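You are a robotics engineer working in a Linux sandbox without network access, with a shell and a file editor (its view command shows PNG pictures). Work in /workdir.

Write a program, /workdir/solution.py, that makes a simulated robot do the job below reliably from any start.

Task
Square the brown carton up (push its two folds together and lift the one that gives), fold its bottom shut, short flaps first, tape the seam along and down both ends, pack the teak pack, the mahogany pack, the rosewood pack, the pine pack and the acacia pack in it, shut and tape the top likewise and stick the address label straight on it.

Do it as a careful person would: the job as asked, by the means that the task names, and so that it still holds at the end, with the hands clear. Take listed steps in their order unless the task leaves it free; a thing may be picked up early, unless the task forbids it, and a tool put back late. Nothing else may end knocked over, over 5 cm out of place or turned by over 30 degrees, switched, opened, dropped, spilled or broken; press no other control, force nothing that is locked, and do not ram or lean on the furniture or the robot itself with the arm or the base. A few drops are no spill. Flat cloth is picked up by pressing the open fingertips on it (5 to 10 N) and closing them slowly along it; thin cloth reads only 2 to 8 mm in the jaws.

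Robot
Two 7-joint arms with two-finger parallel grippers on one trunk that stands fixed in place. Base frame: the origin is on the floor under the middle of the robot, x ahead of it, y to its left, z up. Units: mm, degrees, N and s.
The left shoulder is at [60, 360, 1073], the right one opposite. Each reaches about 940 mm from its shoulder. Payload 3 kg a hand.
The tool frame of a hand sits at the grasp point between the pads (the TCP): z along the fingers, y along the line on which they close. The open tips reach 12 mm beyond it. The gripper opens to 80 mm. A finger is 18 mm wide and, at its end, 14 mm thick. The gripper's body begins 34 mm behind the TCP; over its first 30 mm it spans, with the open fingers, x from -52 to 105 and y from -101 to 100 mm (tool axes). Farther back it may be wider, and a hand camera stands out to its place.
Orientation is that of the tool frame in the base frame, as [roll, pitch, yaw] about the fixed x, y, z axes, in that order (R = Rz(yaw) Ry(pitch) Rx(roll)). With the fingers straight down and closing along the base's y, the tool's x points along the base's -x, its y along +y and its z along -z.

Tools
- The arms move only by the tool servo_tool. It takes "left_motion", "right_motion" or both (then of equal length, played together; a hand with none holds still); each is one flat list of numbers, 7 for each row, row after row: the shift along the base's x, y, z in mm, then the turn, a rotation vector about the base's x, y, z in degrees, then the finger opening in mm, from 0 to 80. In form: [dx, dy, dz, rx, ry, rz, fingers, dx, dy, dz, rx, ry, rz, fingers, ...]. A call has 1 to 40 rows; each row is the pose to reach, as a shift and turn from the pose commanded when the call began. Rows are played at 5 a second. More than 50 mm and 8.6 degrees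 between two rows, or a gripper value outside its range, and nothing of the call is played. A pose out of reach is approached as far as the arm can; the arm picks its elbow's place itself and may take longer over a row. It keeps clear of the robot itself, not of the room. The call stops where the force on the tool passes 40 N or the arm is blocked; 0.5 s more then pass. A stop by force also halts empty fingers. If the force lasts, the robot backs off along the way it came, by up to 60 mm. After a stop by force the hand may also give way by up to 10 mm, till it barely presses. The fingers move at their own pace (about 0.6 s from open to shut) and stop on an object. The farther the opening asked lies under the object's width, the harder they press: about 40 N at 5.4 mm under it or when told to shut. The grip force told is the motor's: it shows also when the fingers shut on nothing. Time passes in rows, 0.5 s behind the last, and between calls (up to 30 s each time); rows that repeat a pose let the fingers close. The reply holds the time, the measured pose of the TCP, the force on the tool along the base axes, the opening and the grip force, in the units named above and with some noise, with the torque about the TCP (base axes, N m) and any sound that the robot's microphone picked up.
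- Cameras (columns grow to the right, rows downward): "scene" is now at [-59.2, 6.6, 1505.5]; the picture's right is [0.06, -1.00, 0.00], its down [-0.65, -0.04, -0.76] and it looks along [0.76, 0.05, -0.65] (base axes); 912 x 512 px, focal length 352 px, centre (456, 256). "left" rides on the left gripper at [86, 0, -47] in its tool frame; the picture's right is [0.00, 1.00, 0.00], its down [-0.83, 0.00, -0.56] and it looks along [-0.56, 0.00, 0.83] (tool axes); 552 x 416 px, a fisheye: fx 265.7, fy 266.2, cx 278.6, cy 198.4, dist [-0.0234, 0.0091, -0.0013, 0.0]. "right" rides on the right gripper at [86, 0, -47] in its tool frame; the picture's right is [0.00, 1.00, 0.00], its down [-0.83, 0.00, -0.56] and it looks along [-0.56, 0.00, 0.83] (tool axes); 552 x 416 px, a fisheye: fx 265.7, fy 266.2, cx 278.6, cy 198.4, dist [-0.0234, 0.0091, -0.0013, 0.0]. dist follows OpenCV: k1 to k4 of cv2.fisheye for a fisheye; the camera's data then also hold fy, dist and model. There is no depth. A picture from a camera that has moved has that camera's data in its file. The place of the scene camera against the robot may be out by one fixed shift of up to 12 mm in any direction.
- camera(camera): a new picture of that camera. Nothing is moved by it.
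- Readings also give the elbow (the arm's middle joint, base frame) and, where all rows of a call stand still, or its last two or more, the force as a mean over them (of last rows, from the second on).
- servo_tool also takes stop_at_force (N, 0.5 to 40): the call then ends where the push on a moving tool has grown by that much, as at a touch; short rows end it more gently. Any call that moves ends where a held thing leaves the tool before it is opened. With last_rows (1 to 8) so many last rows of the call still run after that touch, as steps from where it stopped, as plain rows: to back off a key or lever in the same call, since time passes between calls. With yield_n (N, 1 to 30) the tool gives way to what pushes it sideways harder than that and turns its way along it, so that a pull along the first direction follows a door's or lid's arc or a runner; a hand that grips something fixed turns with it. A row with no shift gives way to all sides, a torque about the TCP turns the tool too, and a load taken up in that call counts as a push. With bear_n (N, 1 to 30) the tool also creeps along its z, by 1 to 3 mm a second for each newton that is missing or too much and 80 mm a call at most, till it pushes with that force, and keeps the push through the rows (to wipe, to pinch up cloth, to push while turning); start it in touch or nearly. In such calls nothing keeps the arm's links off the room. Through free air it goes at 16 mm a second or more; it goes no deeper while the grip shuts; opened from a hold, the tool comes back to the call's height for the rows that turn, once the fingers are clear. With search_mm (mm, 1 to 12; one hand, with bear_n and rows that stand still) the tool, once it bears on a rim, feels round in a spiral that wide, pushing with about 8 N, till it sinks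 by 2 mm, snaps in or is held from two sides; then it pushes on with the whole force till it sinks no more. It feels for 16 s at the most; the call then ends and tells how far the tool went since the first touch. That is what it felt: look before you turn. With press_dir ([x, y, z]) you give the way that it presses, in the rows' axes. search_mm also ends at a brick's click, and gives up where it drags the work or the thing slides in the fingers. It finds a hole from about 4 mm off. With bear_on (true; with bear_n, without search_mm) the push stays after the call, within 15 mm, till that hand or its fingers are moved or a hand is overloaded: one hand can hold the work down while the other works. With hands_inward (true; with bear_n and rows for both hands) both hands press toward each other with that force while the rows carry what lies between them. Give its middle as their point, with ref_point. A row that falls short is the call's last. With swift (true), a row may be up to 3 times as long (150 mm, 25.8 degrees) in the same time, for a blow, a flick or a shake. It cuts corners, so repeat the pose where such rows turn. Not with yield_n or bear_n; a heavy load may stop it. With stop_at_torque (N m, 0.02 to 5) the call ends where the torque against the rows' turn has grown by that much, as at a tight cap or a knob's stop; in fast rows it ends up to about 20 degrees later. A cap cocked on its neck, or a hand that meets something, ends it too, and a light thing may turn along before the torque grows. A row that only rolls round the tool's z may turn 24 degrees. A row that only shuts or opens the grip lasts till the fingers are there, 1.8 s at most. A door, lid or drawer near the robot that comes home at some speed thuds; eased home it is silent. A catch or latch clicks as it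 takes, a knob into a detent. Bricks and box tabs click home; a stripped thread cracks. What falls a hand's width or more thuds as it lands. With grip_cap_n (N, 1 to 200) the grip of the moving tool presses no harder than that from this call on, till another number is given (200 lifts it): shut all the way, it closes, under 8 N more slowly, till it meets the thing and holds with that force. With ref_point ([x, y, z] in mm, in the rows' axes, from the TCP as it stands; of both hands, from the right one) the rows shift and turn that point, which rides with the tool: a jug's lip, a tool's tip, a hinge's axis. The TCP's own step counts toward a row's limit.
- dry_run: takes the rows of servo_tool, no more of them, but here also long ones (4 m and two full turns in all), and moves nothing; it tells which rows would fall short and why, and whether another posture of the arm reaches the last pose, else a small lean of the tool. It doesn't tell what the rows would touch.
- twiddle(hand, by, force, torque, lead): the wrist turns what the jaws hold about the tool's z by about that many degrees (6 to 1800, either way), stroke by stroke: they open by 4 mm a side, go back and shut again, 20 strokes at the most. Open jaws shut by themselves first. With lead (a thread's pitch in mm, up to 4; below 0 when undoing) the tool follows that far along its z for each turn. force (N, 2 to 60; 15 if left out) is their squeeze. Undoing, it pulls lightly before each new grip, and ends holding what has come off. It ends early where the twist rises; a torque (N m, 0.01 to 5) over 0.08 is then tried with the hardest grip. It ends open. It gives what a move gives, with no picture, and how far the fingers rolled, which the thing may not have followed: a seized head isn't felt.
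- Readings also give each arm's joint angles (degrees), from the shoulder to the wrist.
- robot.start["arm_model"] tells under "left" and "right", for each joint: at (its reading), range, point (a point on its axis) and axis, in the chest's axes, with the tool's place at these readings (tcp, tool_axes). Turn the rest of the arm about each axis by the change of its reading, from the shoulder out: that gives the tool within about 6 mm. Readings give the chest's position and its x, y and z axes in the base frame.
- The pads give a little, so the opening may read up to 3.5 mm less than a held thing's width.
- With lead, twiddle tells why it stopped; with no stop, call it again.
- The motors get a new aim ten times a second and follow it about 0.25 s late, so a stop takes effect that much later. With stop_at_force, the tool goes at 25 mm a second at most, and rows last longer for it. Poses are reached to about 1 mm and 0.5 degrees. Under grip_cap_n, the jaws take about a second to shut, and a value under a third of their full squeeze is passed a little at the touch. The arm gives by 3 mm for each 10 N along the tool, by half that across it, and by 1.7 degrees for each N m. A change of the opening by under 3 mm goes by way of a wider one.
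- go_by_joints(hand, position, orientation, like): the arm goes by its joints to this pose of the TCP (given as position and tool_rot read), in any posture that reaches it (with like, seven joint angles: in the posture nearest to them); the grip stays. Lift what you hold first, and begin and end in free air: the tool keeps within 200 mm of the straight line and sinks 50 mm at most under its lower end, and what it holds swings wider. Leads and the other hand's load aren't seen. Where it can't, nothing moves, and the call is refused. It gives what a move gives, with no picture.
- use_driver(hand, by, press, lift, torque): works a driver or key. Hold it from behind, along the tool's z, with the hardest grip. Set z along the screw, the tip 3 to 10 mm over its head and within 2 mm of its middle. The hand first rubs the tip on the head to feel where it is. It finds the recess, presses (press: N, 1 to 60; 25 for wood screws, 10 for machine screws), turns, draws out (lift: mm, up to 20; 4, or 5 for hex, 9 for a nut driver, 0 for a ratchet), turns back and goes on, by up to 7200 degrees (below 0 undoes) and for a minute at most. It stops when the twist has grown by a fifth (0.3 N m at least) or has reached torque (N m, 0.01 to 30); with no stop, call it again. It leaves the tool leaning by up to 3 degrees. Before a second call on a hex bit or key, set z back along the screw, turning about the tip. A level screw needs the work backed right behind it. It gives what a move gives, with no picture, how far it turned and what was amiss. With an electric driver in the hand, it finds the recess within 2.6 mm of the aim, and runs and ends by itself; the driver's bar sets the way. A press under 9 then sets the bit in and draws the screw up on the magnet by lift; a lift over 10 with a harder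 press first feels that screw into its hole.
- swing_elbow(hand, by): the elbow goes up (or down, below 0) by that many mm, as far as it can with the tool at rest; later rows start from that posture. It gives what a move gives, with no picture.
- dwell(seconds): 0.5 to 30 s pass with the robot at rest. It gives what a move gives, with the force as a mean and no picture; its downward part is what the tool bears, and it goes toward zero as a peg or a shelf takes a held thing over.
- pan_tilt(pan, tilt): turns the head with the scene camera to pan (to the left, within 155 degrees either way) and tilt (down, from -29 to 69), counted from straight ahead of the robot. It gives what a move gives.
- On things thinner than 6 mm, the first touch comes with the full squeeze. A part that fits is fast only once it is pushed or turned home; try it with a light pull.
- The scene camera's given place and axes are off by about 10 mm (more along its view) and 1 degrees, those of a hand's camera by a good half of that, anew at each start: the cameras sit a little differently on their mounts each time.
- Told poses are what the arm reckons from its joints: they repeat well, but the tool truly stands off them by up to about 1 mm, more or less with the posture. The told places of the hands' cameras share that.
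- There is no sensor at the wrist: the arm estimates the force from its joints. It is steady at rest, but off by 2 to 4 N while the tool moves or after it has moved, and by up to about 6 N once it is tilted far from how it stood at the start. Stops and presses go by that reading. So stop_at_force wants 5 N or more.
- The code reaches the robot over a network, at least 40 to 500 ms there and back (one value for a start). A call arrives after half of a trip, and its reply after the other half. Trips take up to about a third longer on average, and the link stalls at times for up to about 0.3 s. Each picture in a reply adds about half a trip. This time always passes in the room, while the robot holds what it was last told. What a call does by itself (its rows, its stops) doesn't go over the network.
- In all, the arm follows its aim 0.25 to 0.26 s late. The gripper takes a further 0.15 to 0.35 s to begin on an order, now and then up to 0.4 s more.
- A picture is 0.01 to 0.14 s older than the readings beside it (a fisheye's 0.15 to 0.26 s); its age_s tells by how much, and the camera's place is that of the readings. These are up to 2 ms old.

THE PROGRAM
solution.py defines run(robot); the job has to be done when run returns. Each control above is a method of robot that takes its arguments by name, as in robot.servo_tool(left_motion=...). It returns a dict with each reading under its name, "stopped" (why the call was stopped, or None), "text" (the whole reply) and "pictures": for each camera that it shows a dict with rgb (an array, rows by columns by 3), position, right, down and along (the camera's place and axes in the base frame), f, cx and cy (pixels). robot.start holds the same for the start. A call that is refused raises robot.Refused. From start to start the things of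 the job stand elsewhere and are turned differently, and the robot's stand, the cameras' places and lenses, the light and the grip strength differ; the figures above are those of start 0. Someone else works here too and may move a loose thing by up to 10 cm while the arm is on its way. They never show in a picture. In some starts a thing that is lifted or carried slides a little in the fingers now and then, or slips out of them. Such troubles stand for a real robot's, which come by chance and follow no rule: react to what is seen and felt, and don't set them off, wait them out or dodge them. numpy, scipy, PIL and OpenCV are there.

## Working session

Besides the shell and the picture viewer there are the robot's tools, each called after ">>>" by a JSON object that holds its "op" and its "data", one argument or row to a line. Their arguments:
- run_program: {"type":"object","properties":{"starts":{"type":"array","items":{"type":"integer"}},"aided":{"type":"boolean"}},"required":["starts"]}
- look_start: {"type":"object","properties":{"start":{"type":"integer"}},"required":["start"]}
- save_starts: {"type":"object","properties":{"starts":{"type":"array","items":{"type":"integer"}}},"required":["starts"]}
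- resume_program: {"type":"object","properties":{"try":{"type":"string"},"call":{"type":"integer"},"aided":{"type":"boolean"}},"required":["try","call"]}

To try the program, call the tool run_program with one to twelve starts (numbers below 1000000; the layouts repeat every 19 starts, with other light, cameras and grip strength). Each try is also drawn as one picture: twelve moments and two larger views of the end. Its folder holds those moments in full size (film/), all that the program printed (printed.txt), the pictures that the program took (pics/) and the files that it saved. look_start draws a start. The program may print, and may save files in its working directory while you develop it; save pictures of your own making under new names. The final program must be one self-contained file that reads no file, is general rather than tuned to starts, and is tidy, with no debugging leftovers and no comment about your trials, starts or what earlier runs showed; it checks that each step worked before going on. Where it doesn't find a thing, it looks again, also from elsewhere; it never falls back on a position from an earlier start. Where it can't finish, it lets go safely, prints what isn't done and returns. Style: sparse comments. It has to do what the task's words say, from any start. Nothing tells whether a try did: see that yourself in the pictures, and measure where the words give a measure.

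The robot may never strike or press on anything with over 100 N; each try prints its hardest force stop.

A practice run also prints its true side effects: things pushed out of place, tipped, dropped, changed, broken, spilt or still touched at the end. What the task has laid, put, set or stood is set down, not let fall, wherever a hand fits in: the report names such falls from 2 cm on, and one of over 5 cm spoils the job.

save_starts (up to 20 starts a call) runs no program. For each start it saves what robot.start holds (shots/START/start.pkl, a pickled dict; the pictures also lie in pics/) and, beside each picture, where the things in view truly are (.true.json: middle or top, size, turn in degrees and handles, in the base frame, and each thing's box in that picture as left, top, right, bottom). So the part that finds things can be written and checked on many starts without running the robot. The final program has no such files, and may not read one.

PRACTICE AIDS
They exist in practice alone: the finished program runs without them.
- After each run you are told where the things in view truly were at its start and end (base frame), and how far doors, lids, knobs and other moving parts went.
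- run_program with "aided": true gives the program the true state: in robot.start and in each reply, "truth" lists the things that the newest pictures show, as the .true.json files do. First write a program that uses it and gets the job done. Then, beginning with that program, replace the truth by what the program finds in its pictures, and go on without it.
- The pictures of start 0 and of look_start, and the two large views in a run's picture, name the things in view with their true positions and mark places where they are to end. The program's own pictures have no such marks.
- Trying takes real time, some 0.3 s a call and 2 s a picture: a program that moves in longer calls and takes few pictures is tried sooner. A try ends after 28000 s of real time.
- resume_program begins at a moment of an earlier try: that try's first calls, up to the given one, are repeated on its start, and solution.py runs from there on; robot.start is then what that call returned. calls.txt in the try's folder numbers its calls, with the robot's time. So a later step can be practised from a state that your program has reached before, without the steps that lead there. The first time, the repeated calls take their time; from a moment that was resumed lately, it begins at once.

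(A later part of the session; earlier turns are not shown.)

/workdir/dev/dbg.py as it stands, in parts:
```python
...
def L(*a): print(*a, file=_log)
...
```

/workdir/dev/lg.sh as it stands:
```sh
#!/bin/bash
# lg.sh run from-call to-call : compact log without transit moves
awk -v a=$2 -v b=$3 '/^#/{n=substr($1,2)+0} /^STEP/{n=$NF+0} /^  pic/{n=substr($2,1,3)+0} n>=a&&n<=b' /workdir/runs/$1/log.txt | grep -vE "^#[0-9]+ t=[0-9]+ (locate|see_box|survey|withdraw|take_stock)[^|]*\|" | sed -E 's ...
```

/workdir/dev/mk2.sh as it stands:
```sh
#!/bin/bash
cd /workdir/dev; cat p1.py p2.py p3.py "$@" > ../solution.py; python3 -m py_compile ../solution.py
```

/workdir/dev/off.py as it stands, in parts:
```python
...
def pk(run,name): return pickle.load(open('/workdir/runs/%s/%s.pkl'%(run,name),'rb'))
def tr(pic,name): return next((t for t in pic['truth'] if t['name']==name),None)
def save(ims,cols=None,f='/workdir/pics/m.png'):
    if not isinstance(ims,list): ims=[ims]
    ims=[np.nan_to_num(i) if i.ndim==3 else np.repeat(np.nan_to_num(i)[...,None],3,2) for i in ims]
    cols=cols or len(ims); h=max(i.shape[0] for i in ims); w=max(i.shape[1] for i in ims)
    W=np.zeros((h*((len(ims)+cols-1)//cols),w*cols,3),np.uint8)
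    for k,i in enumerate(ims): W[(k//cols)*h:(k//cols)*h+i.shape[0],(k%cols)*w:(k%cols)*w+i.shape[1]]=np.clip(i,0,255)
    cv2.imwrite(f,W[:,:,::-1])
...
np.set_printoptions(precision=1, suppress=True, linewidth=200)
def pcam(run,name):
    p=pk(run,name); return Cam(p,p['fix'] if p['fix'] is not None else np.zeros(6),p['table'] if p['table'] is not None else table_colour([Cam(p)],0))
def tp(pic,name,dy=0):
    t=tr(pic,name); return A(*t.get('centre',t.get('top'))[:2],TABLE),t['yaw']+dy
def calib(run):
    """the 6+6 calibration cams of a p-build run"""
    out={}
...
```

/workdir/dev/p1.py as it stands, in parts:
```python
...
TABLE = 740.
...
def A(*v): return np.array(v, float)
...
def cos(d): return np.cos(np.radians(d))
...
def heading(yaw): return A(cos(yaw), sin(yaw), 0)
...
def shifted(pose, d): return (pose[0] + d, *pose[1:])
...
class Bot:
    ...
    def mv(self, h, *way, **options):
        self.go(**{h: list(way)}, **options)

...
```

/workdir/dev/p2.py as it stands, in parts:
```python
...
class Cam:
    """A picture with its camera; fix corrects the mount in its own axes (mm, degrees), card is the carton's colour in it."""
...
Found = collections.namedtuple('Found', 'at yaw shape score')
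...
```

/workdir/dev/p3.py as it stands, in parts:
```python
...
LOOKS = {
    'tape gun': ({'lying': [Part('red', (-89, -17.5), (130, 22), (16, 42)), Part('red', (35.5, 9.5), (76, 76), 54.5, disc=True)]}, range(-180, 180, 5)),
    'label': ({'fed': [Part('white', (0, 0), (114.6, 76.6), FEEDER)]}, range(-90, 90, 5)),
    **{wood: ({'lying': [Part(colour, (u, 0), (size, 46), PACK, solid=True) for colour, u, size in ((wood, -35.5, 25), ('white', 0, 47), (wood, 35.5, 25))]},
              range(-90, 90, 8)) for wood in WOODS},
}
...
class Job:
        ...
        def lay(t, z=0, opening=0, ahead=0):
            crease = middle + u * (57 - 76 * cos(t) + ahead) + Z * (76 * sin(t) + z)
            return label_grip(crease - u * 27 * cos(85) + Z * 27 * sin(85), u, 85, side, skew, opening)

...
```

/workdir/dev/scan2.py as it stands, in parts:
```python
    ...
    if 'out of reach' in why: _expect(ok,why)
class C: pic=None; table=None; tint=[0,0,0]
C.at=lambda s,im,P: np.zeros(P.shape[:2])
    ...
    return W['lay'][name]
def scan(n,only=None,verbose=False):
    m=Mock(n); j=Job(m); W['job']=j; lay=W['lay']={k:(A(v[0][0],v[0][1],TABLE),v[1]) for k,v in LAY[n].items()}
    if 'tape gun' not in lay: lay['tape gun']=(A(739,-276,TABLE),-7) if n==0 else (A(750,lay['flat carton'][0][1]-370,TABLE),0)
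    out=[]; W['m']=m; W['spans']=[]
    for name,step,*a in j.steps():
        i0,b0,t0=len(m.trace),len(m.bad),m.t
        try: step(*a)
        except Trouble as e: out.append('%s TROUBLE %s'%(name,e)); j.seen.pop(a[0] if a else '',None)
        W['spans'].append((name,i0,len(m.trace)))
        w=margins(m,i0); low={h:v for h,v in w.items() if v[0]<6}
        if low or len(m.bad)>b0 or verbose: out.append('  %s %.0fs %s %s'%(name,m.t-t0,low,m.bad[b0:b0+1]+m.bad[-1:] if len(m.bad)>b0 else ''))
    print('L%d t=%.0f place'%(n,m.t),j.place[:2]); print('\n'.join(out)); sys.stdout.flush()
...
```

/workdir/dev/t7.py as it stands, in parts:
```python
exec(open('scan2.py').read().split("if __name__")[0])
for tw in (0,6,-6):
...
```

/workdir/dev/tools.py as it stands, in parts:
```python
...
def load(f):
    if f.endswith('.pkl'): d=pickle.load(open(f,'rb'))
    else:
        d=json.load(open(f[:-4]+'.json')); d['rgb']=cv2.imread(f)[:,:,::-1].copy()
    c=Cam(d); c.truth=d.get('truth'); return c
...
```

```bash
cd /workdir/dev; python3 - <<'E'
s=open('scan2.py').read()
a=s.index("class C:"); b=s.index("def scan(")
s=s[:a]+'''class C: pic=None; card=None; tint=[0,0,0]
C.at=lambda s,im,P: np.zeros(P.shape[:2])
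Bot.shoot=lambda b,c: C()
Bot.holds=lambda b,h: b.aim[h][2]==0
Bot.gap=lambda b,h: 22
Job.bear=lambda j,pose,n,g: (j.b.mv('right',shifted(pose,-n*g),step=3,hold=2),g)[1]
mount_error=lambda p: np.zeros(6); card_by_table=colour_of=lambda *a: None; Cam=lambda *a: None
W={}
_sq,_lf=Job.squeeze_folds,Job.lift_fold
def sq(j,o,yaw): _sq(j,o,yaw); W['t']=REST; W['o']=o-heading(yaw+90)*170*(cos(2)-cos(10))
def lf(j,o,yaw,t): _lf(j,o,yaw,t); W['t']=92; W['o']=j.carton
Job.squeeze_folds,Job.lift_fold=sq,lf
REST=49
def find(cams,shapes,at,within,yaws):
    j=W['job']; name=next((n for n,v in LOOKS.items() if v[0] is shapes),None)
    if name is None:
        if 'stuck' in shapes or 3 in shapes and 85 in shapes: return Found(j.box.c,j.box.yaw,0,.7)
        yaw=W['lay']['flat carton'][1]-90
        return Found(W['o']-heading(yaw+90)*85*cos(W['t']),yaw,W['t'],.7)
    return Found(*(j.seen[name] if name in j.seen else W['lay'][name]),0,.7)
'''+s[b:]
s=s.replace("out=[]; W['m']=m;","W['t']=2; W['o']=lay['flat carton'][0]+heading(lay['flat carton'][1])*85\n    out=[]; W['m']=m;")
open('scan2.py','w').write(s)
E
python3 -c "
import pickle;L=pickle.load(open('layouts.pkl','rb'));print(L[2]);print(L[9])"; nproc
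```

```text
{'label': (array([ 669., -447.,  740.]), 20.0), 'flat carton': (array([722., 126., 740.]), -6.0), 'teak': (array([594., 321., 740.]), 5.0), 'mahogany': (array([711., 325., 740.]), -84.0), 'rosewood': (array([800., 383., 740.]), -78.0), 'pine': (array([903., 399., 740.]), 80.0), 'acacia': (array([626., 454., 740.]), 85.0), 'tape gun': (array([ 746.57133944, -259.12836259,  740.        ]), np.float64(3.446348824580423))}
{'tape gun': (array([ 755., -256.,  740.]), -2.0), 'label': (array([ 703., -440.,  740.]), 14.0), 'flat carton': (array([670.,  78., 740.]), 15.0), 'teak': (array([672., 445., 740.]), 30.0), 'mahogany': (array([612., 311., 740.]), -68.0), 'rosewood': (array([846., 200., 740.]), 81.0), 'pine': (array([939., 395., 740.]), 67.0), 'acacia': (array([776., 380., 740.]), 73.0)}
2
```

```bash
cd /workdir/dev; sed -i "s/yaw=W\['lay'\]\['flat carton'\]\[1\]-90/yaw=W['lay']['flat carton'][1]/; s/W\['o'\]=lay\['flat carton'\]\[0\]+heading(lay\['flat carton'\]\[1\])\*85/W['o']=lay['flat carton'][0]/" scan2.py; (timeout 560 python3 scan2.py 0 1 2 3 4 5 6 7 8 9 > s1.txt 2>&1 &  timeout 560 python3 scan2.py 10 11 12 13 14 15 16 17 18 > s2.txt 2>&1; wait); cat s1.txt s2.txt | cut -c1-220
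```

```text
L0 t=1239 place [675. -20.]

L1 t=1276 place [675.  60.]

L2 t=1276 place [675.   0.]

L3 t=1281 place [675. -20.]

L4 t=1248 place [675. -20.]

L5 t=1265 place [675. -20.]

L6 t=1301 place [675. -20.]

L7 t=1289 place [675.  50.]
  stand it bottom up 23s {'left': (0, 'q2')} 
L8 t=1348 place [675. -20.]

L9 t=1341 place [675. -10.]

L10 t=1405 place [675. -20.]

L11 t=1479 place [675. -20.]
  tape the bottom's seam and one end 103s {'right': (4, 'q4')} 
  tape the bottom's other end 71s {'right': (4, 'q4')} 
L12 t=1293 place [675. -20.]

L13 t=1364 place [675.  60.]
  tape the top's seam and one end 88s {'left': (1, 'q7')} 
L14 t=1355 place [675. -20.]

L15 t=1245 place [675. -20.]

L16 t=1332 place [675. -20.]

L17 t=1286 place [675. -20.]

L18 t=1343 place [675. -20.]
```

```bash
cd /workdir/dev; ./mk2.sh dbg.py
```

```text
(no output)
```

>>> {"op": "run_program", "data": {
  "starts": [218,226,222,219],
  "aided": true
}}

```text
start 218: the program ran to its end; ended at 1212 s after 706 calls; force stops 1, the hardest at 40 N; side effects: none; picture: runs/060_start218/film.png
truly, at the start (base frame, mm): brown carton middle [670.0, 78.0, 742.0], turned -75.0 degrees; teak pack middle [672.0, 445.0, 754.0], turned 30.0 degrees; brown carton inside top [627.0, 66.0, 828.0], turned -75.0 degrees; mahogany pack middle [612.0, 311.0, 754.0], turned -68.0 degrees; rosewood pack middle [846.0, 200.0, 754.0], turned -99.0 degrees; pine pack middle [939.0, 395.0, 754.0], turned 67.0 degrees; acacia pack middle [776.0, 380.0, 754.0], turned 73.0 degrees; address label middle [703.0, -440.0, 815.0], turned -76.0 degrees; brown carton front bottom flap middle [580.0, 54.0, 742.0], turned to 0.0 degrees (shut 90.0, open 0.0); brown carton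 back bottom flap middle [623.0, -111.0, 752.0], turned to 0.0 degrees (shut 90.0, open 0.0); brown carton left bottom flap middle [574.0, 89.0, 749.0], turned to 0.0 degrees (shut 90.0, open 0.0); brown carton back wall middle [714.0, -86.0, 752.0], turned to 178.0 degrees (shut 90.0, open 0.0); brown carton left wall middle [661.0, 112.0, 749.0], turned to 2.0 degrees (shut 90.0, open 0.0); brown carton left top flap middle [748.0, 135.0, 749.0], turned to 0.0 degrees (shut 90.0, open 0.0); brown carton front top flap middle [761.0, 102.0, 742.0], turned to 0.0 degrees (shut 90.0, open 0.0); brown carton back top flap middle [805.0, -62.0, 752.0], turned to 0.0 degrees (shut 90.0, open 0.0)
truly, at the end (base frame, mm): brown carton middle [669.0, 77.0, 792.0], turned 5.0 degrees; mahogany pack middle [776.0, -24.0, 761.0], turned -85.0 degrees; acacia pack middle [678.0, -37.0, 813.0], turned 94.0 degrees; address label middle [703.0, -440.0, 815.0], turned -76.0 degrees; label feeder middle [729.0, -434.0, 777.0], turned -76.0 degrees
truly, parts that move: brown carton front bottom flap turns from 90 (shut) to 0 (open) degrees: 0 at the start, -0.1 to 90.4 on the way, 90 at the end; brown carton back bottom flap turns from 90 (shut) to 0 (open) degrees: 0 at the start, 0 to 90.4 on the way, 90 at the end; brown carton left bottom flap turns from 90 (shut) to 0 (open) degrees: 0 at the start, 0 to 154.4 on the way, 89.7 at the end; brown carton back wall turns from 90 (shut) to 0 (open) degrees: 178 at the start, 45.4 to 178 on the way, 90.7 at the end; brown carton left wall turns from 90 (shut) to 0 (open) degrees: 2 at the start, 2 to 134.6 on the way, 89.3 at the end; brown carton left top flap turns from 90 (shut) to 0 (open) degrees: 0 at the start, -0.1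 to 142 on the way, 87.9 at the end; brown carton front top flap turns from 90 (shut) to 0 (open) degrees: 0 at the start, -0.4 to 90.3 on the way, 51.2 at the end; brown carton back top flap turns from 90 (shut) to 0 (open) degrees: 0 at the start, -1.6 to 90.3 on the way, 51.2 at the end
t=1065 #612 tape: a pose is out of reach
t=1110 #642 tape: a pose is out of reach
t=1154 #670 tape: stopped in row 1 (right hand): the held thing left the tool; the comma
t=1201 #700 tape: stopped in row 8 (left hand): the force on the tool passed its limit a
Stopped: stopped in row 8 (left hand): the force on the tool passed its limit at 40 N (the readings are from after the stop); the commanded pose is now the measured one. Not done: tape the top's seam and one end; turn the carton round; tape the top's other end; stick the label on; put the tape gun back

start 226: the program ran to its end; ended at 1567 s after 956 calls; force stops 1, the hardest at 40 N; side effects: none; picture: runs/060_start226/film.png
truly, at the start (base frame, mm): brown carton middle [730.0, 15.0, 742.0], turned -90.0 degrees; teak pack middle [595.0, 256.0, 754.0], turned 167.0 degrees; brown carton inside top [685.0, 15.0, 828.0], turned -90.0 degrees; mahogany pack middle [921.0, 215.0, 754.0], turned -13.0 degrees; rosewood pack middle [780.0, 193.0, 754.0], turned -85.0 degrees; pine pack middle [834.0, 353.0, 754.0], turned 69.0 degrees; acacia pack middle [650.0, 412.0, 754.0], turned -142.0 degrees; address label middle [725.0, -515.0, 815.0], turned -90.0 degrees; brown carton back bottom flap middle [636.0, -155.0, 752.0], turned to 0.0 degrees (shut 90.0, open 0.0); brown carton right bottom flap middle [640.0, -190.0, 745.0], turned to -0.0 degrees (shut 90.0, open 0.0); brown carton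 left bottom flap middle [640.0, 50.0, 749.0], turned to 0.0 degrees (shut 90.0, open 0.0); brown carton front bottom flap middle [636.0, 15.0, 742.0], turned to 0.0 degrees (shut 90.0, open 0.0); brown carton back wall middle [730.0, -155.0, 752.0], turned to 178.0 degrees (shut 90.0, open 0.0); brown carton left wall middle [730.0, 50.0, 749.0], turned to 2.0 degrees (shut 90.0, open 0.0); brown carton back top flap middle [824.0, -155.0, 752.0], turned to 0.0 degrees (shut 90.0, open 0.0); red tape gun middle [744.0, -363.0, 769.0], turned 5.0 degrees
truly, at the end (base frame, mm): brown carton middle [753.0, -117.0, 792.0], turned -165.0 degrees; address label middle [711.0, -85.0, 845.0], turned 105.0 degrees
truly, parts that move: brown carton back bottom flap turns from 90 (shut) to 0 (open) degrees: 0 at the start, 0 to 90.4 on the way, 90 at the end; brown carton right bottom flap turns from 90 (shut) to 0 (open) degrees: -0 at the start, -0 to 157.5 on the way, 89.7 at the end; brown carton left bottom flap turns from 90 (shut) to 0 (open) degrees: 0 at the start, 0 to 152.8 on the way, 89.7 at the end; brown carton front bottom flap turns from 90 (shut) to 0 (open) degrees: 0 at the start, 0 to 90.3 on the way, 90 at the end; brown carton back wall turns from 90 (shut) to 0 (open) degrees: 178 at the start, 45.9 to 178 on the way, 90.9 at the end; brown carton left wall turns from 90 (shut) to 0 (open) degrees: 2 at the start, 2 to 134.1 on the way, 89.1 at the end; brown carton back top flap turns from 90 (shut) to 0 (open) degrees: 0 at the start, -1.5 to 90.3 on the way, 90.1 at the end; brown carton right wall turns from 90 (shut) to 0 (open) degrees: 2 at the start, 2 to 91.5 on the way, 89.1 at the end
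t=1158 #674 tape: stopped in row 8 (left hand): the force on the tool passed its limit a
t=1316 #755 label: the label isn't straight on the carton
t=1411 #829 label: the label can't be made out
t=1487 #890 label: the label can't be made out
t=1559 #951 label: the label can't be made out
Stopped: the label can't be made out. Not done: stick the label on; put the tape gun back

start 222: the program ran to its end; ended at 362 s after 222 calls; force stops 3, the hardest at 40 N; side effects: none; picture: runs/060_start222/film.png
truly, at the start (base frame, mm): teak pack middle [592.0, 481.0, 754.0], turned 45.0 degrees; brown carton inside top [685.0, 215.0, 828.0], turned -90.0 degrees; mahogany pack middle [929.0, 425.0, 754.0], turned -86.0 degrees; rosewood pack middle [718.0, 420.0, 754.0], turned 122.0 degrees; pine pack middle [942.0, 312.0, 754.0], turned -87.0 degrees; acacia pack middle [678.0, 602.0, 754.0], turned -125.0 degrees; address label middle [725.0, -315.0, 815.0], turned -90.0 degrees; brown carton right bottom flap middle [640.0, 10.0, 745.0], turned to -0.0 degrees (shut 90.0, open 0.0); brown carton back bottom flap middle [636.0, 45.0, 752.0], turned to 0.0 degrees (shut 90.0, open 0.0); brown carton back wall middle [730.0, 45.0, 752.0], turned to 178.0 degrees (shut 90.0, open 0.0); red tape gun middle [744.0, -163.0, 769.0], turned 5.0 degrees; brown carton front bottom flap middle [636.0, 215.0, 742.0], turned to 0.0 degrees (shut 90.0, open 0.0); brown carton left bottom flap middle [640.0, 250.0, 749.0], turned to 0.0 degrees (shut 90.0, open 0.0); brown carton back top flap middle [824.0, 45.0, 752.0], turned to 0.0 degrees (shut 90.0, open 0.0)
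truly, at the end (base frame, mm): brown carton middle [670.0, 207.0, 876.0], turned -175.0 degrees; teak pack middle [592.0, 481.0, 754.0], turned 45.0 degrees; brown carton inside top [677.0, 120.0, 921.0], turned -175.0 degrees; mahogany pack middle [929.0, 425.0, 754.0], turned -86.0 degrees; rosewood pack middle [718.0, 420.0, 754.0], turned 122.0 degrees; pine pack middle [942.0, 312.0, 754.0], turned -87.0 degrees; acacia pack middle [678.0, 602.0, 754.0], turned -125.0 degrees; address label middle [725.0, -315.0, 815.0], turned -90.0 degrees; brown carton front bottom flap middle [673.0, 173.0, 954.0], turned to 52.3 degrees (shut 90.0, open 0.0); brown carton right bottom flap middle [597.0, 113.0, 922.0], turned to 91.7 degrees (shut 90.0, open 0.0); brown carton right wall middle [554.0, 110.0, 876.0], turned to 89.2 degrees (shut 90.0, open 0.0)
truly, parts that move: brown carton right bottom flap turns from 90 (shut) to 0 (open) degrees: -0 at the start, -0 to 154.3 on the way, 91.7 at the end; brown carton back bottom flap turns from 90 (shut) to 0 (open) degrees: 0 at the start, 0 to 90.4 on the way, 52.3 at the end; brown carton back wall turns from 90 (shut) to 0 (open) degrees: 178 at the start, 45.5 to 178 on the way, 90.8 at the end; brown carton front bottom flap turns from 90 (shut) to 0 (open) degrees: 0 at the start, 0 to 90.4 on the way, 52.3 at the end; brown carton left bottom flap turns from 90 (shut) to 0 (open) degrees: 0 at the start, 0 to 154.8 on the way, 92.1 at the end; brown carton back top flap turns from 90 (shut) to 0 (open) degrees: 0 at the start, 0 to 1.8 on the way, 1.3 at the end; brown carton left wall turns from 90 (shut) to 0 (open) degrees: 2 at the start, 2 to 134.5 on the way, 89.2 at the end; brown carton left top flap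 turns from 90 (shut) to 0 (open) degrees: 0 at the start, 0 to 0 on the way, -0 at the end
t=280 #157 tape: stopped in row 12 (right hand): the held thing left the tool; the comm
t=307 #180 tape: stopped in row 3 (right hand): the force on the tool passed its limit 
t=330 #198 tape: stopped in row 3 (right hand): the force on the tool passed its limit 
t=353 #216 tape: stopped in row 3 (right hand): the force on the tool passed its limit 
Stopped: stopped in row 3 (right hand): the force on the tool passed its limit at 40 N (the readings are from after the stop); the commanded pose is now the measured one. Not done: tape the bottom's seam and one end; turn the carton round; tape the bottom's other end; turn the carton; lay it on its side; stand it upright; pack the teak pack; pack the mahogany pack; pack the rosewood pack; pack the pine pack; pack the acacia pack; bring the carton to the middle; fold the top's short flaps; turn the carton; fold the top's long flaps; tape the top's seam and one end; turn the carton round; tape the top's other end; stick the label on; put the tape gun back

start 219: the program ran to its end; ended at 1858 s after 934 calls; force stops 4, the hardest at 56 N; side effects: none; picture: runs/060_start219/film.png
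truly, at the start (base frame, mm): teak pack middle [621.0, 258.0, 754.0], turned 57.0 degrees; brown carton inside top [615.0, 50.0, 828.0], turned -85.0 degrees; mahogany pack middle [859.0, 233.0, 754.0], turned 117.0 degrees; rosewood pack middle [889.0, 369.0, 754.0], turned 131.0 degrees; pine pack middle [882.0, -46.0, 754.0], turned 58.0 degrees; acacia pack middle [605.0, 427.0, 754.0], turned 75.0 degrees; address label middle [688.0, -508.0, 815.0], turned -82.0 degrees; brown carton back bottom flap middle [580.0, -123.0, 752.0], turned to 0.0 degrees (shut 90.0, open 0.0); brown carton back wall middle [673.0, -115.0, 752.0], turned to 178.0 degrees (shut 90.0, open 0.0); brown carton left bottom flap middle [567.0, 82.0, 749.0], turned to 0.0 degrees (shut 90.0, open 0.0); brown carton front bottom flap middle [566.0, 46.0, 742.0], turned to 0.0 degrees (shut 90.0, open 0.0); brown carton back top flap middle [767.0, -108.0, 752.0], turned to 0.0 degrees (shut 90.0, open 0.0); brown carton left wall middle [656.0, 89.0, 749.0], turned to 2.0 degrees (shut 90.0, open 0.0); red tape gun middle [807.0, -302.0, 769.0], turned 20.0 degrees
truly, at the end (base frame, mm): brown carton middle [752.0, -116.0, 792.0], turned -167.0 degrees; address label middle [712.0, -80.0, 845.0], turned 104.0 degrees; label feeder middle [715.0, -505.0, 777.0], turned -82.0 degrees
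truly, parts that move: brown carton back bottom flap turns from 90 (shut) to 0 (open) degrees: 0 at the start, 0 to 90.4 on the way, 90 at the end; brown carton back wall turns from 90 (shut) to 0 (open) degrees: 178 at the start, 45.4 to 178 on the way, 90.3 at the end; brown carton left bottom flap turns from 90 (shut) to 0 (open) degrees: 0 at the start, 0 to 153.9 on the way, 89.7 at the end; brown carton front bottom flap turns from 90 (shut) to 0 (open) degrees: 0 at the start, -0.2 to 90.4 on the way, 90 at the end; brown carton back top flap turns from 90 (shut) to 0 (open) degrees: 0 at the start, -1.7 to 90.3 on the way, 90.2 at the end; brown carton left wall turns from 90 (shut) to 0 (open) degrees: 2 at the start, 2 to 134.6 on the way, 89.7 at the end; brown carton left top flap turns from 90 (shut) to 0 (open) degrees: 0 at the start, -0.2 to 142 on the way, 89.9 at the end; brown carton front top flap turns from 90 (shut) to 0 (open) degrees: 0 at the start, -0.3 to 90.3 on the way, 90.1 at the end
t=1310 #652 tape: stopped in row 8 (left hand): the force on the tool passed its limit a
t=1522 #757 tape: stopped in row 8 (left hand): the force on the tool passed its limit a
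t=1698 #838 label: the label isn't straight on the carton
t=1771 #885 label: a pose is out of reach
t=1811 #910 label: stopped in row 8 (right hand): the force on the tool passed its limit 
t=1848 #930 label: stopped in row 8 (right hand): the force on the tool passed its limit 
Stopped: stopped in row 8 (right hand): the force on the tool passed its limit at 46 N (the readings are from after the stop); the commanded pose is now the measured one. Not done: stick the label on; put the tape gun back
```

```bash
cd /workdir/dev; ./lg.sh 060_start226 655 760 190
```

```text
#655 t=1131 see_carton:633 | l [586 150 1085] g[-0.1 -0.6 -0.8] F[-0 -1 -0] 79.9/0 | r [586 -190 1086] g[-0.4 0.5 -0.2] F[-0 3 2] 79.9/0
 pic 658l see_carton:634 ac [676.0, 6.0, 813.0] -86.0 0; back B 90.0; back T 89.9; front B 90.0; front T 90.2; in [679.0, -21.0, 748.0] -176.0; left T 90.0; ma [579.0, -5.0, 761.0] 95.0 0; p
 find box/3 x2 score 0.84 fit 0.85 [675.5 -22.1] 4.6 err [-3.5 -1.1] 0.6
STEP tape (False,) call 659
 find box/3 x2 score 0.84 fit 0.85 [675.5 -22.1] 4.6 err [-3.5 -1.1] 0.6
 pic 663r locate:620 ac [676.0, 6.0, 813.0] -86.0 0; back T 89.9; front B 90.0; front T 90.2; in [679.0, -21.0, 748.0] -176.0; left T 90.0; ma [579.0, -5.0, 761.0] 95.0 0; pi [677.0, 5.0, 78
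 find tape gun/lying x1 score 0.93 fit 0.90 [741.8 -317.5] 5.5 err [-0.2 2.5] 0.5
#664 t=1140 take_gun:922 | r [705 -337 813] g[-0.8 0.7 -0.8] F[-1 2 3] 50.0/0
#665 t=1143 take_gun:923 | r [705 -337 769] g[-0.7 1 -0.1] F[-3 3 5] 50.0/0
#666 t=1145 take_gun:924 | r [705 -338 769] g[-0.4 0.3 0.1] F[-1 2 4] 21.9/38
#667 t=1147 tape:982 | l [681 36 973] g[0.3 -1 -0.2] F[-3 -1 0] 59.7/0
#669 t=1149 tape:982 | l [681 37 928] g[0.1 -0.5 -0.1] F[-1 -1 0] 59.7/0
 !! stopped in row 8 (left hand): the force on the tool passed its limit at 40 N (the readings are from after the stop); the commanded pose is now the measured one ['stopped in row 8 (left h
#670 t=1151 tape:983 | l [681 36 860] g[0 0 0] F[-2 -1 2] 59.7/0
#671 t=1153 tape:993 | r [705 -338 794] g[-0.2 -0 -0.4] F[-0 2 -2] 21.9/38
#672 t=1154 tape:994 | r [705 -338 770] g[-0.2 -0.3 -0.2] F[0 2 -3] 21.9/37
#673 t=1156 tape:995 | r [706 -338 771] g[0.3 -0 0.7] F[-0 2 4] 50.0/0
#674 t=1158 tape:997 | l [681 37 903] g[-0.2 0.9 -0.3] F[-1 -2 0] 59.7/0 | r [705 -338 902] g[-0.4 -0 -1 ] F[0 2 1] 50.0/0
TROUBLE Trouble('stopped in row 8 (left hand): the force on the tool passed its limit at 40 N (the readings are from after the stop); the commanded pose is now the measured one')
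STEP tape (False,) call 680
#683 t=1173 see_carton:633 | l [586 150 1086] g[-0.5 1.2 0.1] F[-1 -0 1] 79.9/0 | r [587 -192 1087] g[0.3 0.1 1.2] F[0 3 1] 79.9/0
 pic 686l see_carton:634 ac [676.0, 6.0, 813.0] -86.0 0; back B 90.0; back T 89.9; front B 90.0; front T 90.2; in [679.0, -21.0, 748.0] -176.0; left T 89.9; ma [579.0, -5.0, 761.0] 95.0 0; p
 find box/3 x2 score 0.85 fit 0.88 [675.5 -21.9] 4.5 err [-3.5 -0.9] 0.5
 pic 691r locate:620 ac [676.0, 6.0, 813.0] -86.0 0; back T 89.9; front B 90.0; front T 90.2; in [679.0, -21.0, 748.0] -176.0; left T 89.9; ma [579.0, -5.0, 761.0] 95.0 0; pi [677.0, 5.0, 78
 find tape gun/lying x1 score 0.93 fit 0.91 [741.6 -316.9] 5.6 err [-0.4 2.1] -0.4
#692 t=1182 take_gun:922 | r [706 -337 814] g[0.1 0.2 0.5] F[-0 2 1] 50.0/0
#693 t=1184 take_gun:923 | r [706 -337 770] g[0.8 0.7 1.5] F[-0 2 4] 50.0/0
#694 t=1186 take_gun:924 | r [706 -337 770] g[0.5 0.4 0.8] F[0 2 6] 21.9/37
#695 t=1189 tape:982 | l [681 38 973] g[0.1 0.7 -0.5] F[-2 -2 0] 59.7/0
#697 t=1191 tape:982 | l [681 38 928] g[-0 0.6 -0.5] F[-1 -2 1] 59.7/0
#698 t=1194 tape:983 | l [681 38 860] g[-0.1 0.1 8.3] F[-6 -2 15] 59.9/0
#699 t=1195 tape:984 | r [706 -338 829] g[0.2 -0 -0.1] F[0 2 -1] 21.9/38
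#700 t=1202 tape:986 | r [643 -25 1086] g[0.6 -0.4 0.2] F[2 3 -2] 21.9/38
#701 t=1203 tape:988 | r [642 -25 1050] g[0.4 -0.7 0.2] F[1 2 -3] 21.9/38
#702 t=1206 bear:933 | r [643 -25 1038] g[0.7 -0.8 4.2] F[2 2 7] 21.9/38 heard: rip
#703 t=1209 lay_strip:950 | r [560 -32 1038] g[0.9 -1 4.1] F[4 2 7] 21.9/38 heard: rip, rip
#704 t=1213 lay_strip:953 | r [360 -47 868] g[-0.3 -0.2 0.4] F[3 3 -2] 21.9/38
#705 t=1214 bear:933 | r [364 -47 868] g[-1.5 -0.2 0.1] F[-2 3 -3] 21.9/38 heard: rip
#706 t=1216 bear:933 | r [365 -47 868] g[-2.6 -0.6 0.1] F[-4 3 -2] 21.9/38
#707 t=1217 bear:933 | r [366 -46 868] g[-2.9 -0.2 0 ] F[-5 3 -2] 21.9/38
#708 t=1220 lay_strip:956 | r [366 -46 824] g[-2.8 -0.3 -0.1] F[-3 3 -1] 21.9/38 heard: rip, rip, snap, rip
#709 t=1222 lay_strip:958 | r [432 -42 934] g[0.3 -0.6 0.5] F[3 4 -4] 21.9/38
#710 t=1224 lay_strip:961 | r [449 -40 945] g[-1 -0.5 0.6] F[-3 2 -1] 21.9/38 heard: snap
#711 t=1226 lay_strip:964 | r [449 -40 1076] g[0.2 0.2 0.9] F[2 2 -4] 21.9/38
#712 t=1233 tape:993 | r [705 -338 794] g[-0.4 -0.9 0.1] F[-1 2 -2] 21.9/38
#713 t=1235 tape:994 | r [705 -338 770] g[-0.2 -0.3 0.5] F[0 1 -3] 21.9/38
#714 t=1237 tape:995 | r [706 -338 771] g[0.3 -0.1 1 ] F[1 3 3] 50.0/0
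#715 t=1239 tape:997 | l [680 38 903] g[-0.3 0.4 -0.2] F[-3 -1 -0] 59.7/0 | r [706 -338 904] g[0.7 0.1 0 ] F[-0 2 1] 50.0/0
#716 t=1240 check_tape:1001 | l [680 38 952] g[-0.6 0.4 -1 ] F[-1 -2 -0] 59.7/0 | r [705 -338 954] g[-0 0.1 0.2] F[1 2 2] 50.0/0
#718 t=1244 check_tape:1001 | l [429 470 1099] g[-0.7 0.4 -0.7] F[0 -2 -0] 79.9/0 | r [518 -35 999] g[0.7 -0.1 0.5] F[1 1 2] 79.9/0
 pic 721r check_tape:1002 ac [678.0, 6.0, 813.0] -86.0 0; back B 90.0; back T 90.3; front T 90.1; in [681.0, -21.0, 748.0] -176.0; left T 90.0; ma [581.0, -5.0, 761.0] 95.0 0; pi [679.0, 5.0
STEP label () call 721
#723 t=1250 see_carton:633 | l [587 151 1086] g[-0 2.3 0.1] F[-2 1 -0] 79.9/0 | r [587 -192 1086] g[0.4 -0.1 0.3] F[0 1 2] 79.9/0
 pic 726l see_carton:634 ac [678.0, 6.0, 813.0] -86.0 0; back B 90.0; back T 90.3; front T 90.1; in [681.0, -21.0, 748.0] -176.0; left T 90.0; ma [581.0, -5.0, 761.0] 95.0 0; pi [679.0, 5.0,
 find box/3 x2 score 0.85 fit 0.90 [677.6 -21.6] 4.7 err [-3.4 -0.6] 0.7
#729 t=1256 label:1166 | l [431 470 1100] g[0.7 0.2 0.1] F[-1 -1 1] 79.9/0
 pic 734r locate:620 ac [678.0, 6.0, 813.0] -86.0 0; in [681.0, -21.0, 748.0] -176.0; ma [581.0, -5.0, 761.0] 95.0 0; pi [679.0, 5.0, 785.0] 94.0 0; ro [678.0, 5.0, 757.0] 95.0 0; te [774.0,
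 find label/fed x1 score 0.88 fit 1.00 [725.5 -513.6] 0.2 err [0.5 1.4] 0.2
#735 t=1266 label:1169 | r [642 -516 957] g[0.2 0.6 0.7] F[0 2 2] 36.2/0
#737 t=1269 label:1170 | r [641 -517 824] g[0.9 -0 0.5] F[-2 3 1] 36.2/0
#738 t=1271 label:1171 | r [676 -517 824] g[0.2 -0.4 0.5] F[0 2 2] 36.2/0
#739 t=1272 label:1172 | r [676 -518 839] g[-0.9 -1.2 2.6] F[-5 2 6] 0.3/36
#740 t=1277 label:1173 | r [656 -517 932] g[0.6 -0.3 -0 ] F[0 2 1] 0.3/37
#741 t=1278 label:1174 | r [662 -518 1027] g[0.1 -0.7 1 ] F[1 2 2] 0.3/37
#743 t=1285 label:1184 | r [605 -68 995] g[0.7 -0.1 0.4] F[-1 2 1] 0.3/37
#745 t=1286 label:1184 | r [605 -67 983] g[0.5 0.3 0.6] F[0 3 2] 0.3/37
#746 t=1294 label:1185 | r [674 -62 884] g[0.6 -0.2 3.7] F[-2 1 8] 0.3/37
#747 t=1298 label:1186 | r [665 -63 917] g[0.6 0.2 0.4] F[-0 3 1] 79.9/0
#748 t=1299 label:1187 | r [632 -69 864] g[0.3 -0.1 0.3] F[0 2 1] 0.0/28
#750 t=1310 label:1188 | r [695 -87 876] g[0.2 0.1 0.4] F[-0 2 -0] 0.0/29
#751 t=1311 label:1189 | r [695 -88 904] g[0.1 -0.3 0.6] F[-1 1 1] 0.0/28
#753 t=1315 label:1189 | r [648 -68 997] g[0.4 0.1 0.9] F[1 3 1] 79.9/0
 pic 755r label:1190 ac [723.0, -7.0, 813.0] -76.0 0; back T 90.1; front B 90.0; front T 90.1; in [731.0, -33.0, 748.0] -165.0; left T 89.9; ma [631.0, -36.0, 761.0] 106.0 0; pi [724.0, -8.0
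 find label/stuck x1 score 0.89 fit 1.00 [711.3 -84.4] 15.6 err [0.3 0.6] 0.6
TROUBLE Trouble("the label isn't straight on the carton")
STEP label () call 759
```

View /workdir/runs/060_start226/film.png

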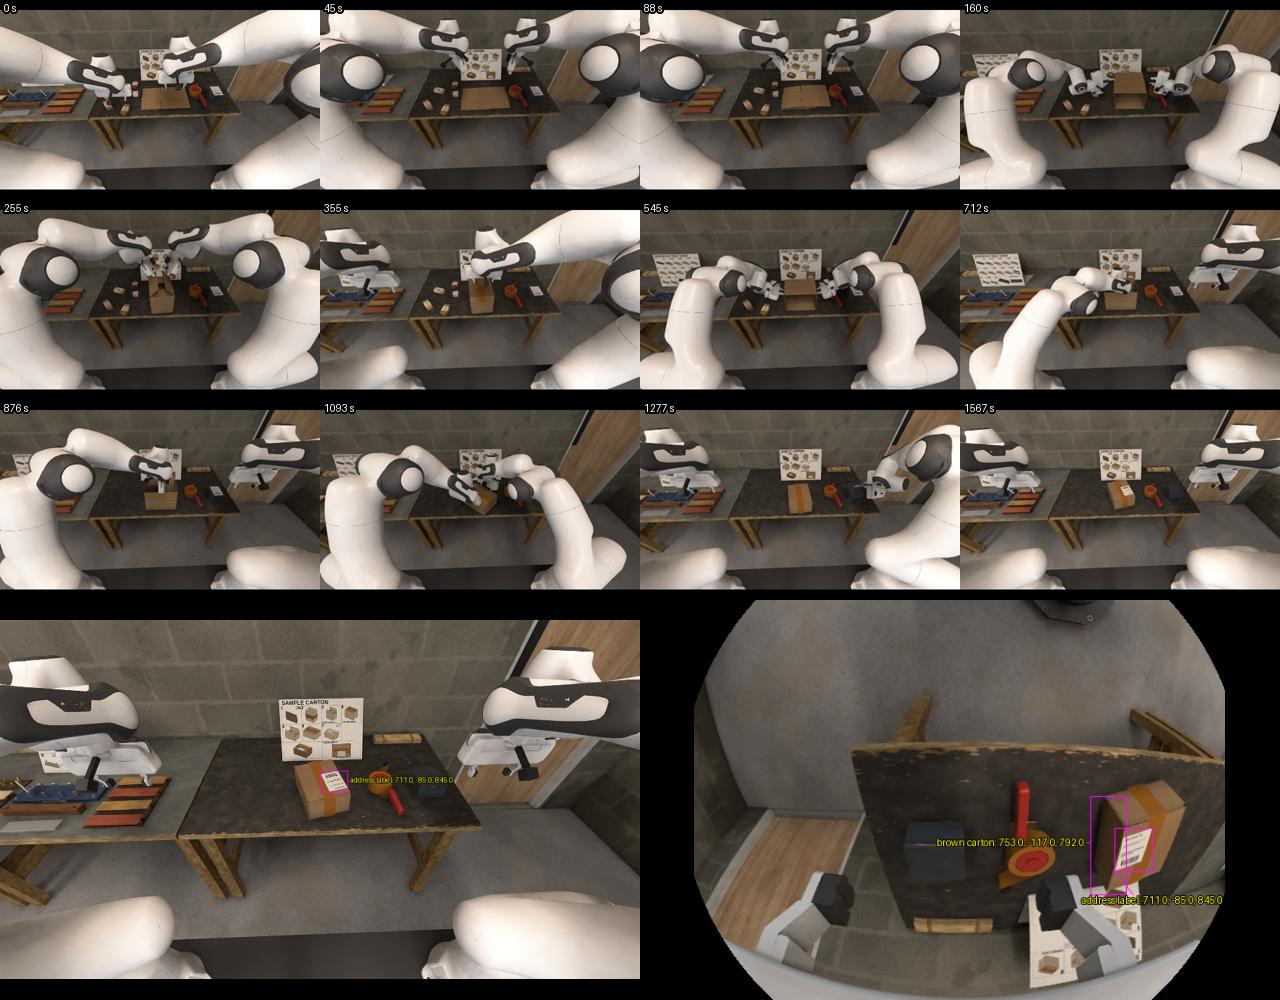

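```bash
cd /workdir/runs; for r in 060_start218 060_start226 060_start219 060_start222; do echo == $r; grep -E "STEP tape|bear:|lay_strip:(956|958|961|953|950|944)" $r/log.txt | sed -E 's/ q\[[^]]*\]//g; s/<[a-z_]+:[0-9]+//; s/\[ +/[/g; s/ +/ /g; s/\. / /g; s/\.\]/]/g; s/t=[0-9]+ //; s/ F\[[^]]*\] [0-9.]+\/[0-9]+//; s/lay_strip/ls/; s/\| r //; s/heard://; s/, rip/,r/g' | awk '/^STEP/{printf "\n%s\n", $0; next} {printf "%s; ", $0}' | cut -c1-900; done
```

```text
== 060_start218

STEP tape (True,) call 123
#146 bear:933 [766 -6 1124] g[-0.4 -0.9 5.1]  rip; #147 bear:933 [766 -6 1124] g[-0.4 -0.9 4.1]; #148 ls:944 [664 -11 1124] g[0.3 -0.6 4 ]  rip,r; #151 bear:933 [663 -12 1124] g[0 -0.7 4 ]; #152 ls:950 [560 -18 1124] g[0 -0.9 3.8]  rip,r; #153 ls:953 [360 -29 952] g[-0 -1 -0.7]; #154 bear:933 [363 -28 952] g[-1.4 -0.1 -0.8]  rip; #155 bear:933 [364 -29 951] g[-2.8 -0.9 -1.2]; #156 ls:956 [364 -27 909] g[-2.8 0.4 -0.3]  rip,r; #157 ls:958 [430 -25 1019] g[0.1 -0.6 0.2]; #158 ls:961 [449 -24 1029] g[-0.4 -0.7 -0.3]  snap; 
STEP tape (False,) call 209
#225 bear:933 [643 -13 1124] g[0.1 -0.9 4.7]  rip; #226 ls:950 [561 -18 1124] g[0.9 -0.9 4.4]  rip,r; #227 ls:953 [361 -28 952] g[0.7 -0.3 -0.1]; #228 bear:933 [364 -27 951] g[-1.5 0.1 -1.5]  rip; #229 bear:933 [365 -27 951] g[-2.7 -0.2 -1.7]; #230 bear:933 [366 -27 950] g[-3.1 -0.3 -1.9]; #231 ls:956 [366 -27 908] g[-2.7 -0.4 -1.5]  rip,r; #232 ls:958 [432 -23 1018] g[0.3 0.3 -1 ]; #233 ls:961 [450 -22 1029] g[-0.7 0.5 -0.2]  snap; 
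STEP tape (True,) call 585

STEP tape (True,) call 618

STEP tape (True,) call 648

STEP tape (True,) call 676
== 060_start226

STEP tape (True,) call 137
#170 bear:933 [764 -26 1123] g[-0.6 -0.1 4.2]  rip; #171 ls:944 [662 -33 1123] g[0.1 -0.3 3.7]  rip,r,r; #174 bear:933 [662 -34 1123] g[0.1 -0.7 3.7]; #175 ls:950 [559 -40 1123] g[-0.2 -0 3.5]  rip,r; #176 ls:953 [359 -54 952] g[-0.4 -0.3 -0.6]; #177 bear:933 [363 -54 952] g[-2.1 -0.5 -0.5]  rip; #178 bear:933 [364 -53 951] g[-2.9 0.2 -1.1]; #179 ls:956 [364 -53 908] g[-2.9 0.4 -0.8]  rip; #180 ls:958 [430 -50 1019] g[0.4 -0.7 0 ]; #181 ls:961 [448 -48 1030] g[-0.5 -0.5 0.1]; #182 ls:961 [455 -47 1033] g[-2.9 0.1 0.8]  snap; 
STEP tape (False,) call 233
#248 bear:933 [642 -33 1122] g[-0.2 0.1 2.8]  rip; #249 bear:933 [641 -33 1122] g[-0.6 0 4.2]; #250 ls:950 [559 -39 1121] g[0.4 -0.1 3.8]  rip,r; #251 ls:953 [361 -53 952] g[-0.1 0.2 -0.7]; #252 bear:933 [364 -53 951] g[-2.5 -0.1 -1.1]  rip; #253 bear:933 [364 -52 951] g[-3.2 0.2 -1.6]; #254 ls:956 [365 -52 908] g[-2.7 0.9 -0.9]  rip; #255 ls:958 [431 -48 1019] g[0.3 -0 0.2]; #256 ls:961 [448 -47 1029] g[-1.2 -0.1 -0.6]; #257 ls:961 [456 -45 1032] g[-2.9 1.2 -0.7]  snap; 
STEP tape (True,) call 575
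#597 bear:933 [765 -12 1039] g[0.4 0.1 4.6]  rip; #598 ls:944 [663 -22 1039] g[0.7 0.2 4.7]  rip,r,r; #601 bear:933 [662 -22 1039] g[0.2 0.1 4.6]; #602 ls:950 [560 -31 1039] g[1 0.5 4.6]  rip,r; #603 ls:953 [360 -50 867] g[-0.1 0.1 -0.3]; #604 bear:933 [363 -49 866] g[-2 0.6 -1.5]  rip; #605 bear:933 [364 -49 866] g[-3 0.2 -1.8]; #606 ls:956 [364 -49 824] g[-2.9 0.2 -1 ]  rip, snap,r; #607 ls:958 [430 -43 933] g[0.1 0.1 -0.4]; #608 ls:961 [448 -42 944] g[-0.6 0.1 -0.2]  snap; 
STEP tape (False,) call 659

STEP tape (False,) call 680
#702 bear:933 [643 -25 1038] g[0.7 -0.8 4.2]  rip; #703 ls:950 [560 -32 1038] g[0.9 -1 4.1]  rip,r; #704 ls:953 [360 -47 868] g[-0.3 -0.2 0.4]; #705 bear:933 [364 -47 868] g[-1.5 -0.2 0.1]  rip; #706 bear:933 [365 -47 868] g[-2.6 -0.6 0.1]; #707 bear:933 [366 -46 868] g[-2.9 -0.2 0 ]; #708 ls:956 [366 -46 824] g[-2.8 -0.3 -0.1]  rip,r, snap,r; #709 ls:958 [432 -42 934] g[0.3 -0.6 0.5]; #710 ls:961 [449 -40 945] g[-1 -0.5 0.6]  snap; 
== 060_start219

STEP tape (True,) call 124
#157 bear:933 [764 18 1123] g[0 -0.7 4.1]  rip; #158 ls:944 [662 12 1123] g[0.7 -0.4 4.1]  rip,r,r; #161 bear:933 [662 12 1123] g[0.1 -0.2 4.1]; #162 ls:950 [559 5 1123] g[0.4 -0.1 4.1]  rip,r; #163 ls:953 [359 -8 952] g[0 -0.5 -0.7]; #164 bear:933 [363 -8 952] g[-1.8 -0.3 -0.7]  rip; #165 bear:933 [363 -8 952] g[-3.5 -0.7 -0.8]; #166 ls:956 [363 -7 909] g[-3.2 0.3 -0.5]  rip; #167 ls:958 [430 -3 1018] g[0.2 -0.3 -0.6]; #168 ls:961 [448 -2 1029] g[-0.7 0 -0 ]  snap; 
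STEP tape (False,) call 219
#234 bear:933 [643 8 1123] g[0.2 -1 3.6]  rip; #235 ls:950 [560 2 1123] g[1 -0.6 3.5]  rip,r; #236 ls:953 [361 -12 952] g[0.3 -0.5 -0.3]; #237 bear:933 [364 -12 951] g[-1.6 -1.2 -1 ]  rip; #238 bear:933 [365 -12 951] g[-2.6 -0.7 -1 ]; #239 bear:933 [366 -11 951] g[-2.7 -0.5 -1.3]; #240 bear:933 [366 -11 951] g[-3.2 -0.5 -1.1]; #241 ls:956 [367 -11 908] g[-2.9 -0.6 -1.6]  rip,r; #242 ls:958 [433 -7 1018] g[0.3 -1.1 -0.5]; #243 ls:961 [451 -5 1029] g[-0.7 0.1 -0.7]  snap; 
STEP tape (True,) call 630

STEP tape (True,) call 657
#680 bear:933 [766 -12 1039] g[-0.1 0.1 4.8]  rip; #681 ls:944 [664 -21 1039] g[0.4 -0 4.7]  rip,r; #684 bear:933 [663 -21 1039] g[0.1 -0 4.7]; #685 ls:950 [561 -30 1039] g[0.8 -0.2 4.8]  rip,r; #686 ls:953 [361 -47 868] g[-0.1 0 0.2]; #687 bear:933 [364 -47 867] g[-2.4 0 -0.8]  rip; #688 bear:933 [364 -47 867] g[-3.4 -0.3 -0.7]; #689 ls:956 [364 -47 824] g[-3.3 -0.3 -0.8]  rip,r, snap,r; #690 ls:958 [430 -42 934] g[-0.1 -0.6 0.1]; #691 ls:961 [448 -39 944] g[-1.6 0.3 -0.2]  snap; 
STEP tape (False,) call 742

STEP tape (False,) call 763
#785 bear:933 [643 -21 1040] g[0.2 -0.4 5.3]  rip; #786 bear:933 [642 -21 1040] g[-0 -0.3 4 ]; #787 ls:950 [560 -27 1040] g[1 -0.1 4.2]  rip,r; #788 ls:953 [360 -41 867] g[0.5 0.4 -0.1]; #789 bear:933 [363 -41 867] g[-1.4 -0.3 -0.7]; #790 bear:933 [364 -41 867] g[-2.8 -0.2 -0.8]  rip; #791 ls:956 [364 -41 824] g[-2.7 0 -0.6]  rip, snap,r; #792 ls:958 [430 -36 934] g[0.5 -0.2 0.5]; #793 ls:961 [448 -35 945] g[-0.8 0.2 0.1]  snap; 
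== 060_start222

STEP tape (True,) call 126

STEP tape (True,) call 163

STEP tape (True,) call 186

STEP tape (True,) call 204
```

```bash
cd /workdir/dev; grep -h "check_tape" ../runs/060_start226/log.txt | grep pic | cut -c1-12; grep -h "check_tape" ../runs/060_start219/log.txt | grep pic | cut -c1-12; python3 - <<'E'
import re
s=open('off.py').read()
s=s[:s.index('def pcam')]+'''def pcam(run,name):
    p=pk(run,name); return Cam(p,p['fix'] if p['fix'] is not None else np.zeros(6),p['card'])
def tp(pic,name,dy=0):
    t=tr(pic,name); return A(*t.get('centre',t.get('top'))[:2],TABLE),t['yaw']+dy
def pics_of(run,who): return [l.split()[1] for l in open('/workdir/runs/%s/log.txt'%run) if l.startswith('  pic') and who in l.split()[2]]
'''
open('off.py','w').write(s)
exec(s)
ims=[]
for run in ('060_start226','060_start219'):
    for n in pics_of(run,'check_tape'): ims.append(cv2.resize(pk(run,n)['rgb'][::-1,::-1][120:400,140:410],None,fx=1.2,fy=1.2))
save(ims,4)
E
```

```text
  pic 193r c
  pic 268r c
  pic 619r c
  pic 721r c
  pic 179r c
  pic 254r c
  pic 702r c
  pic 804r c
```

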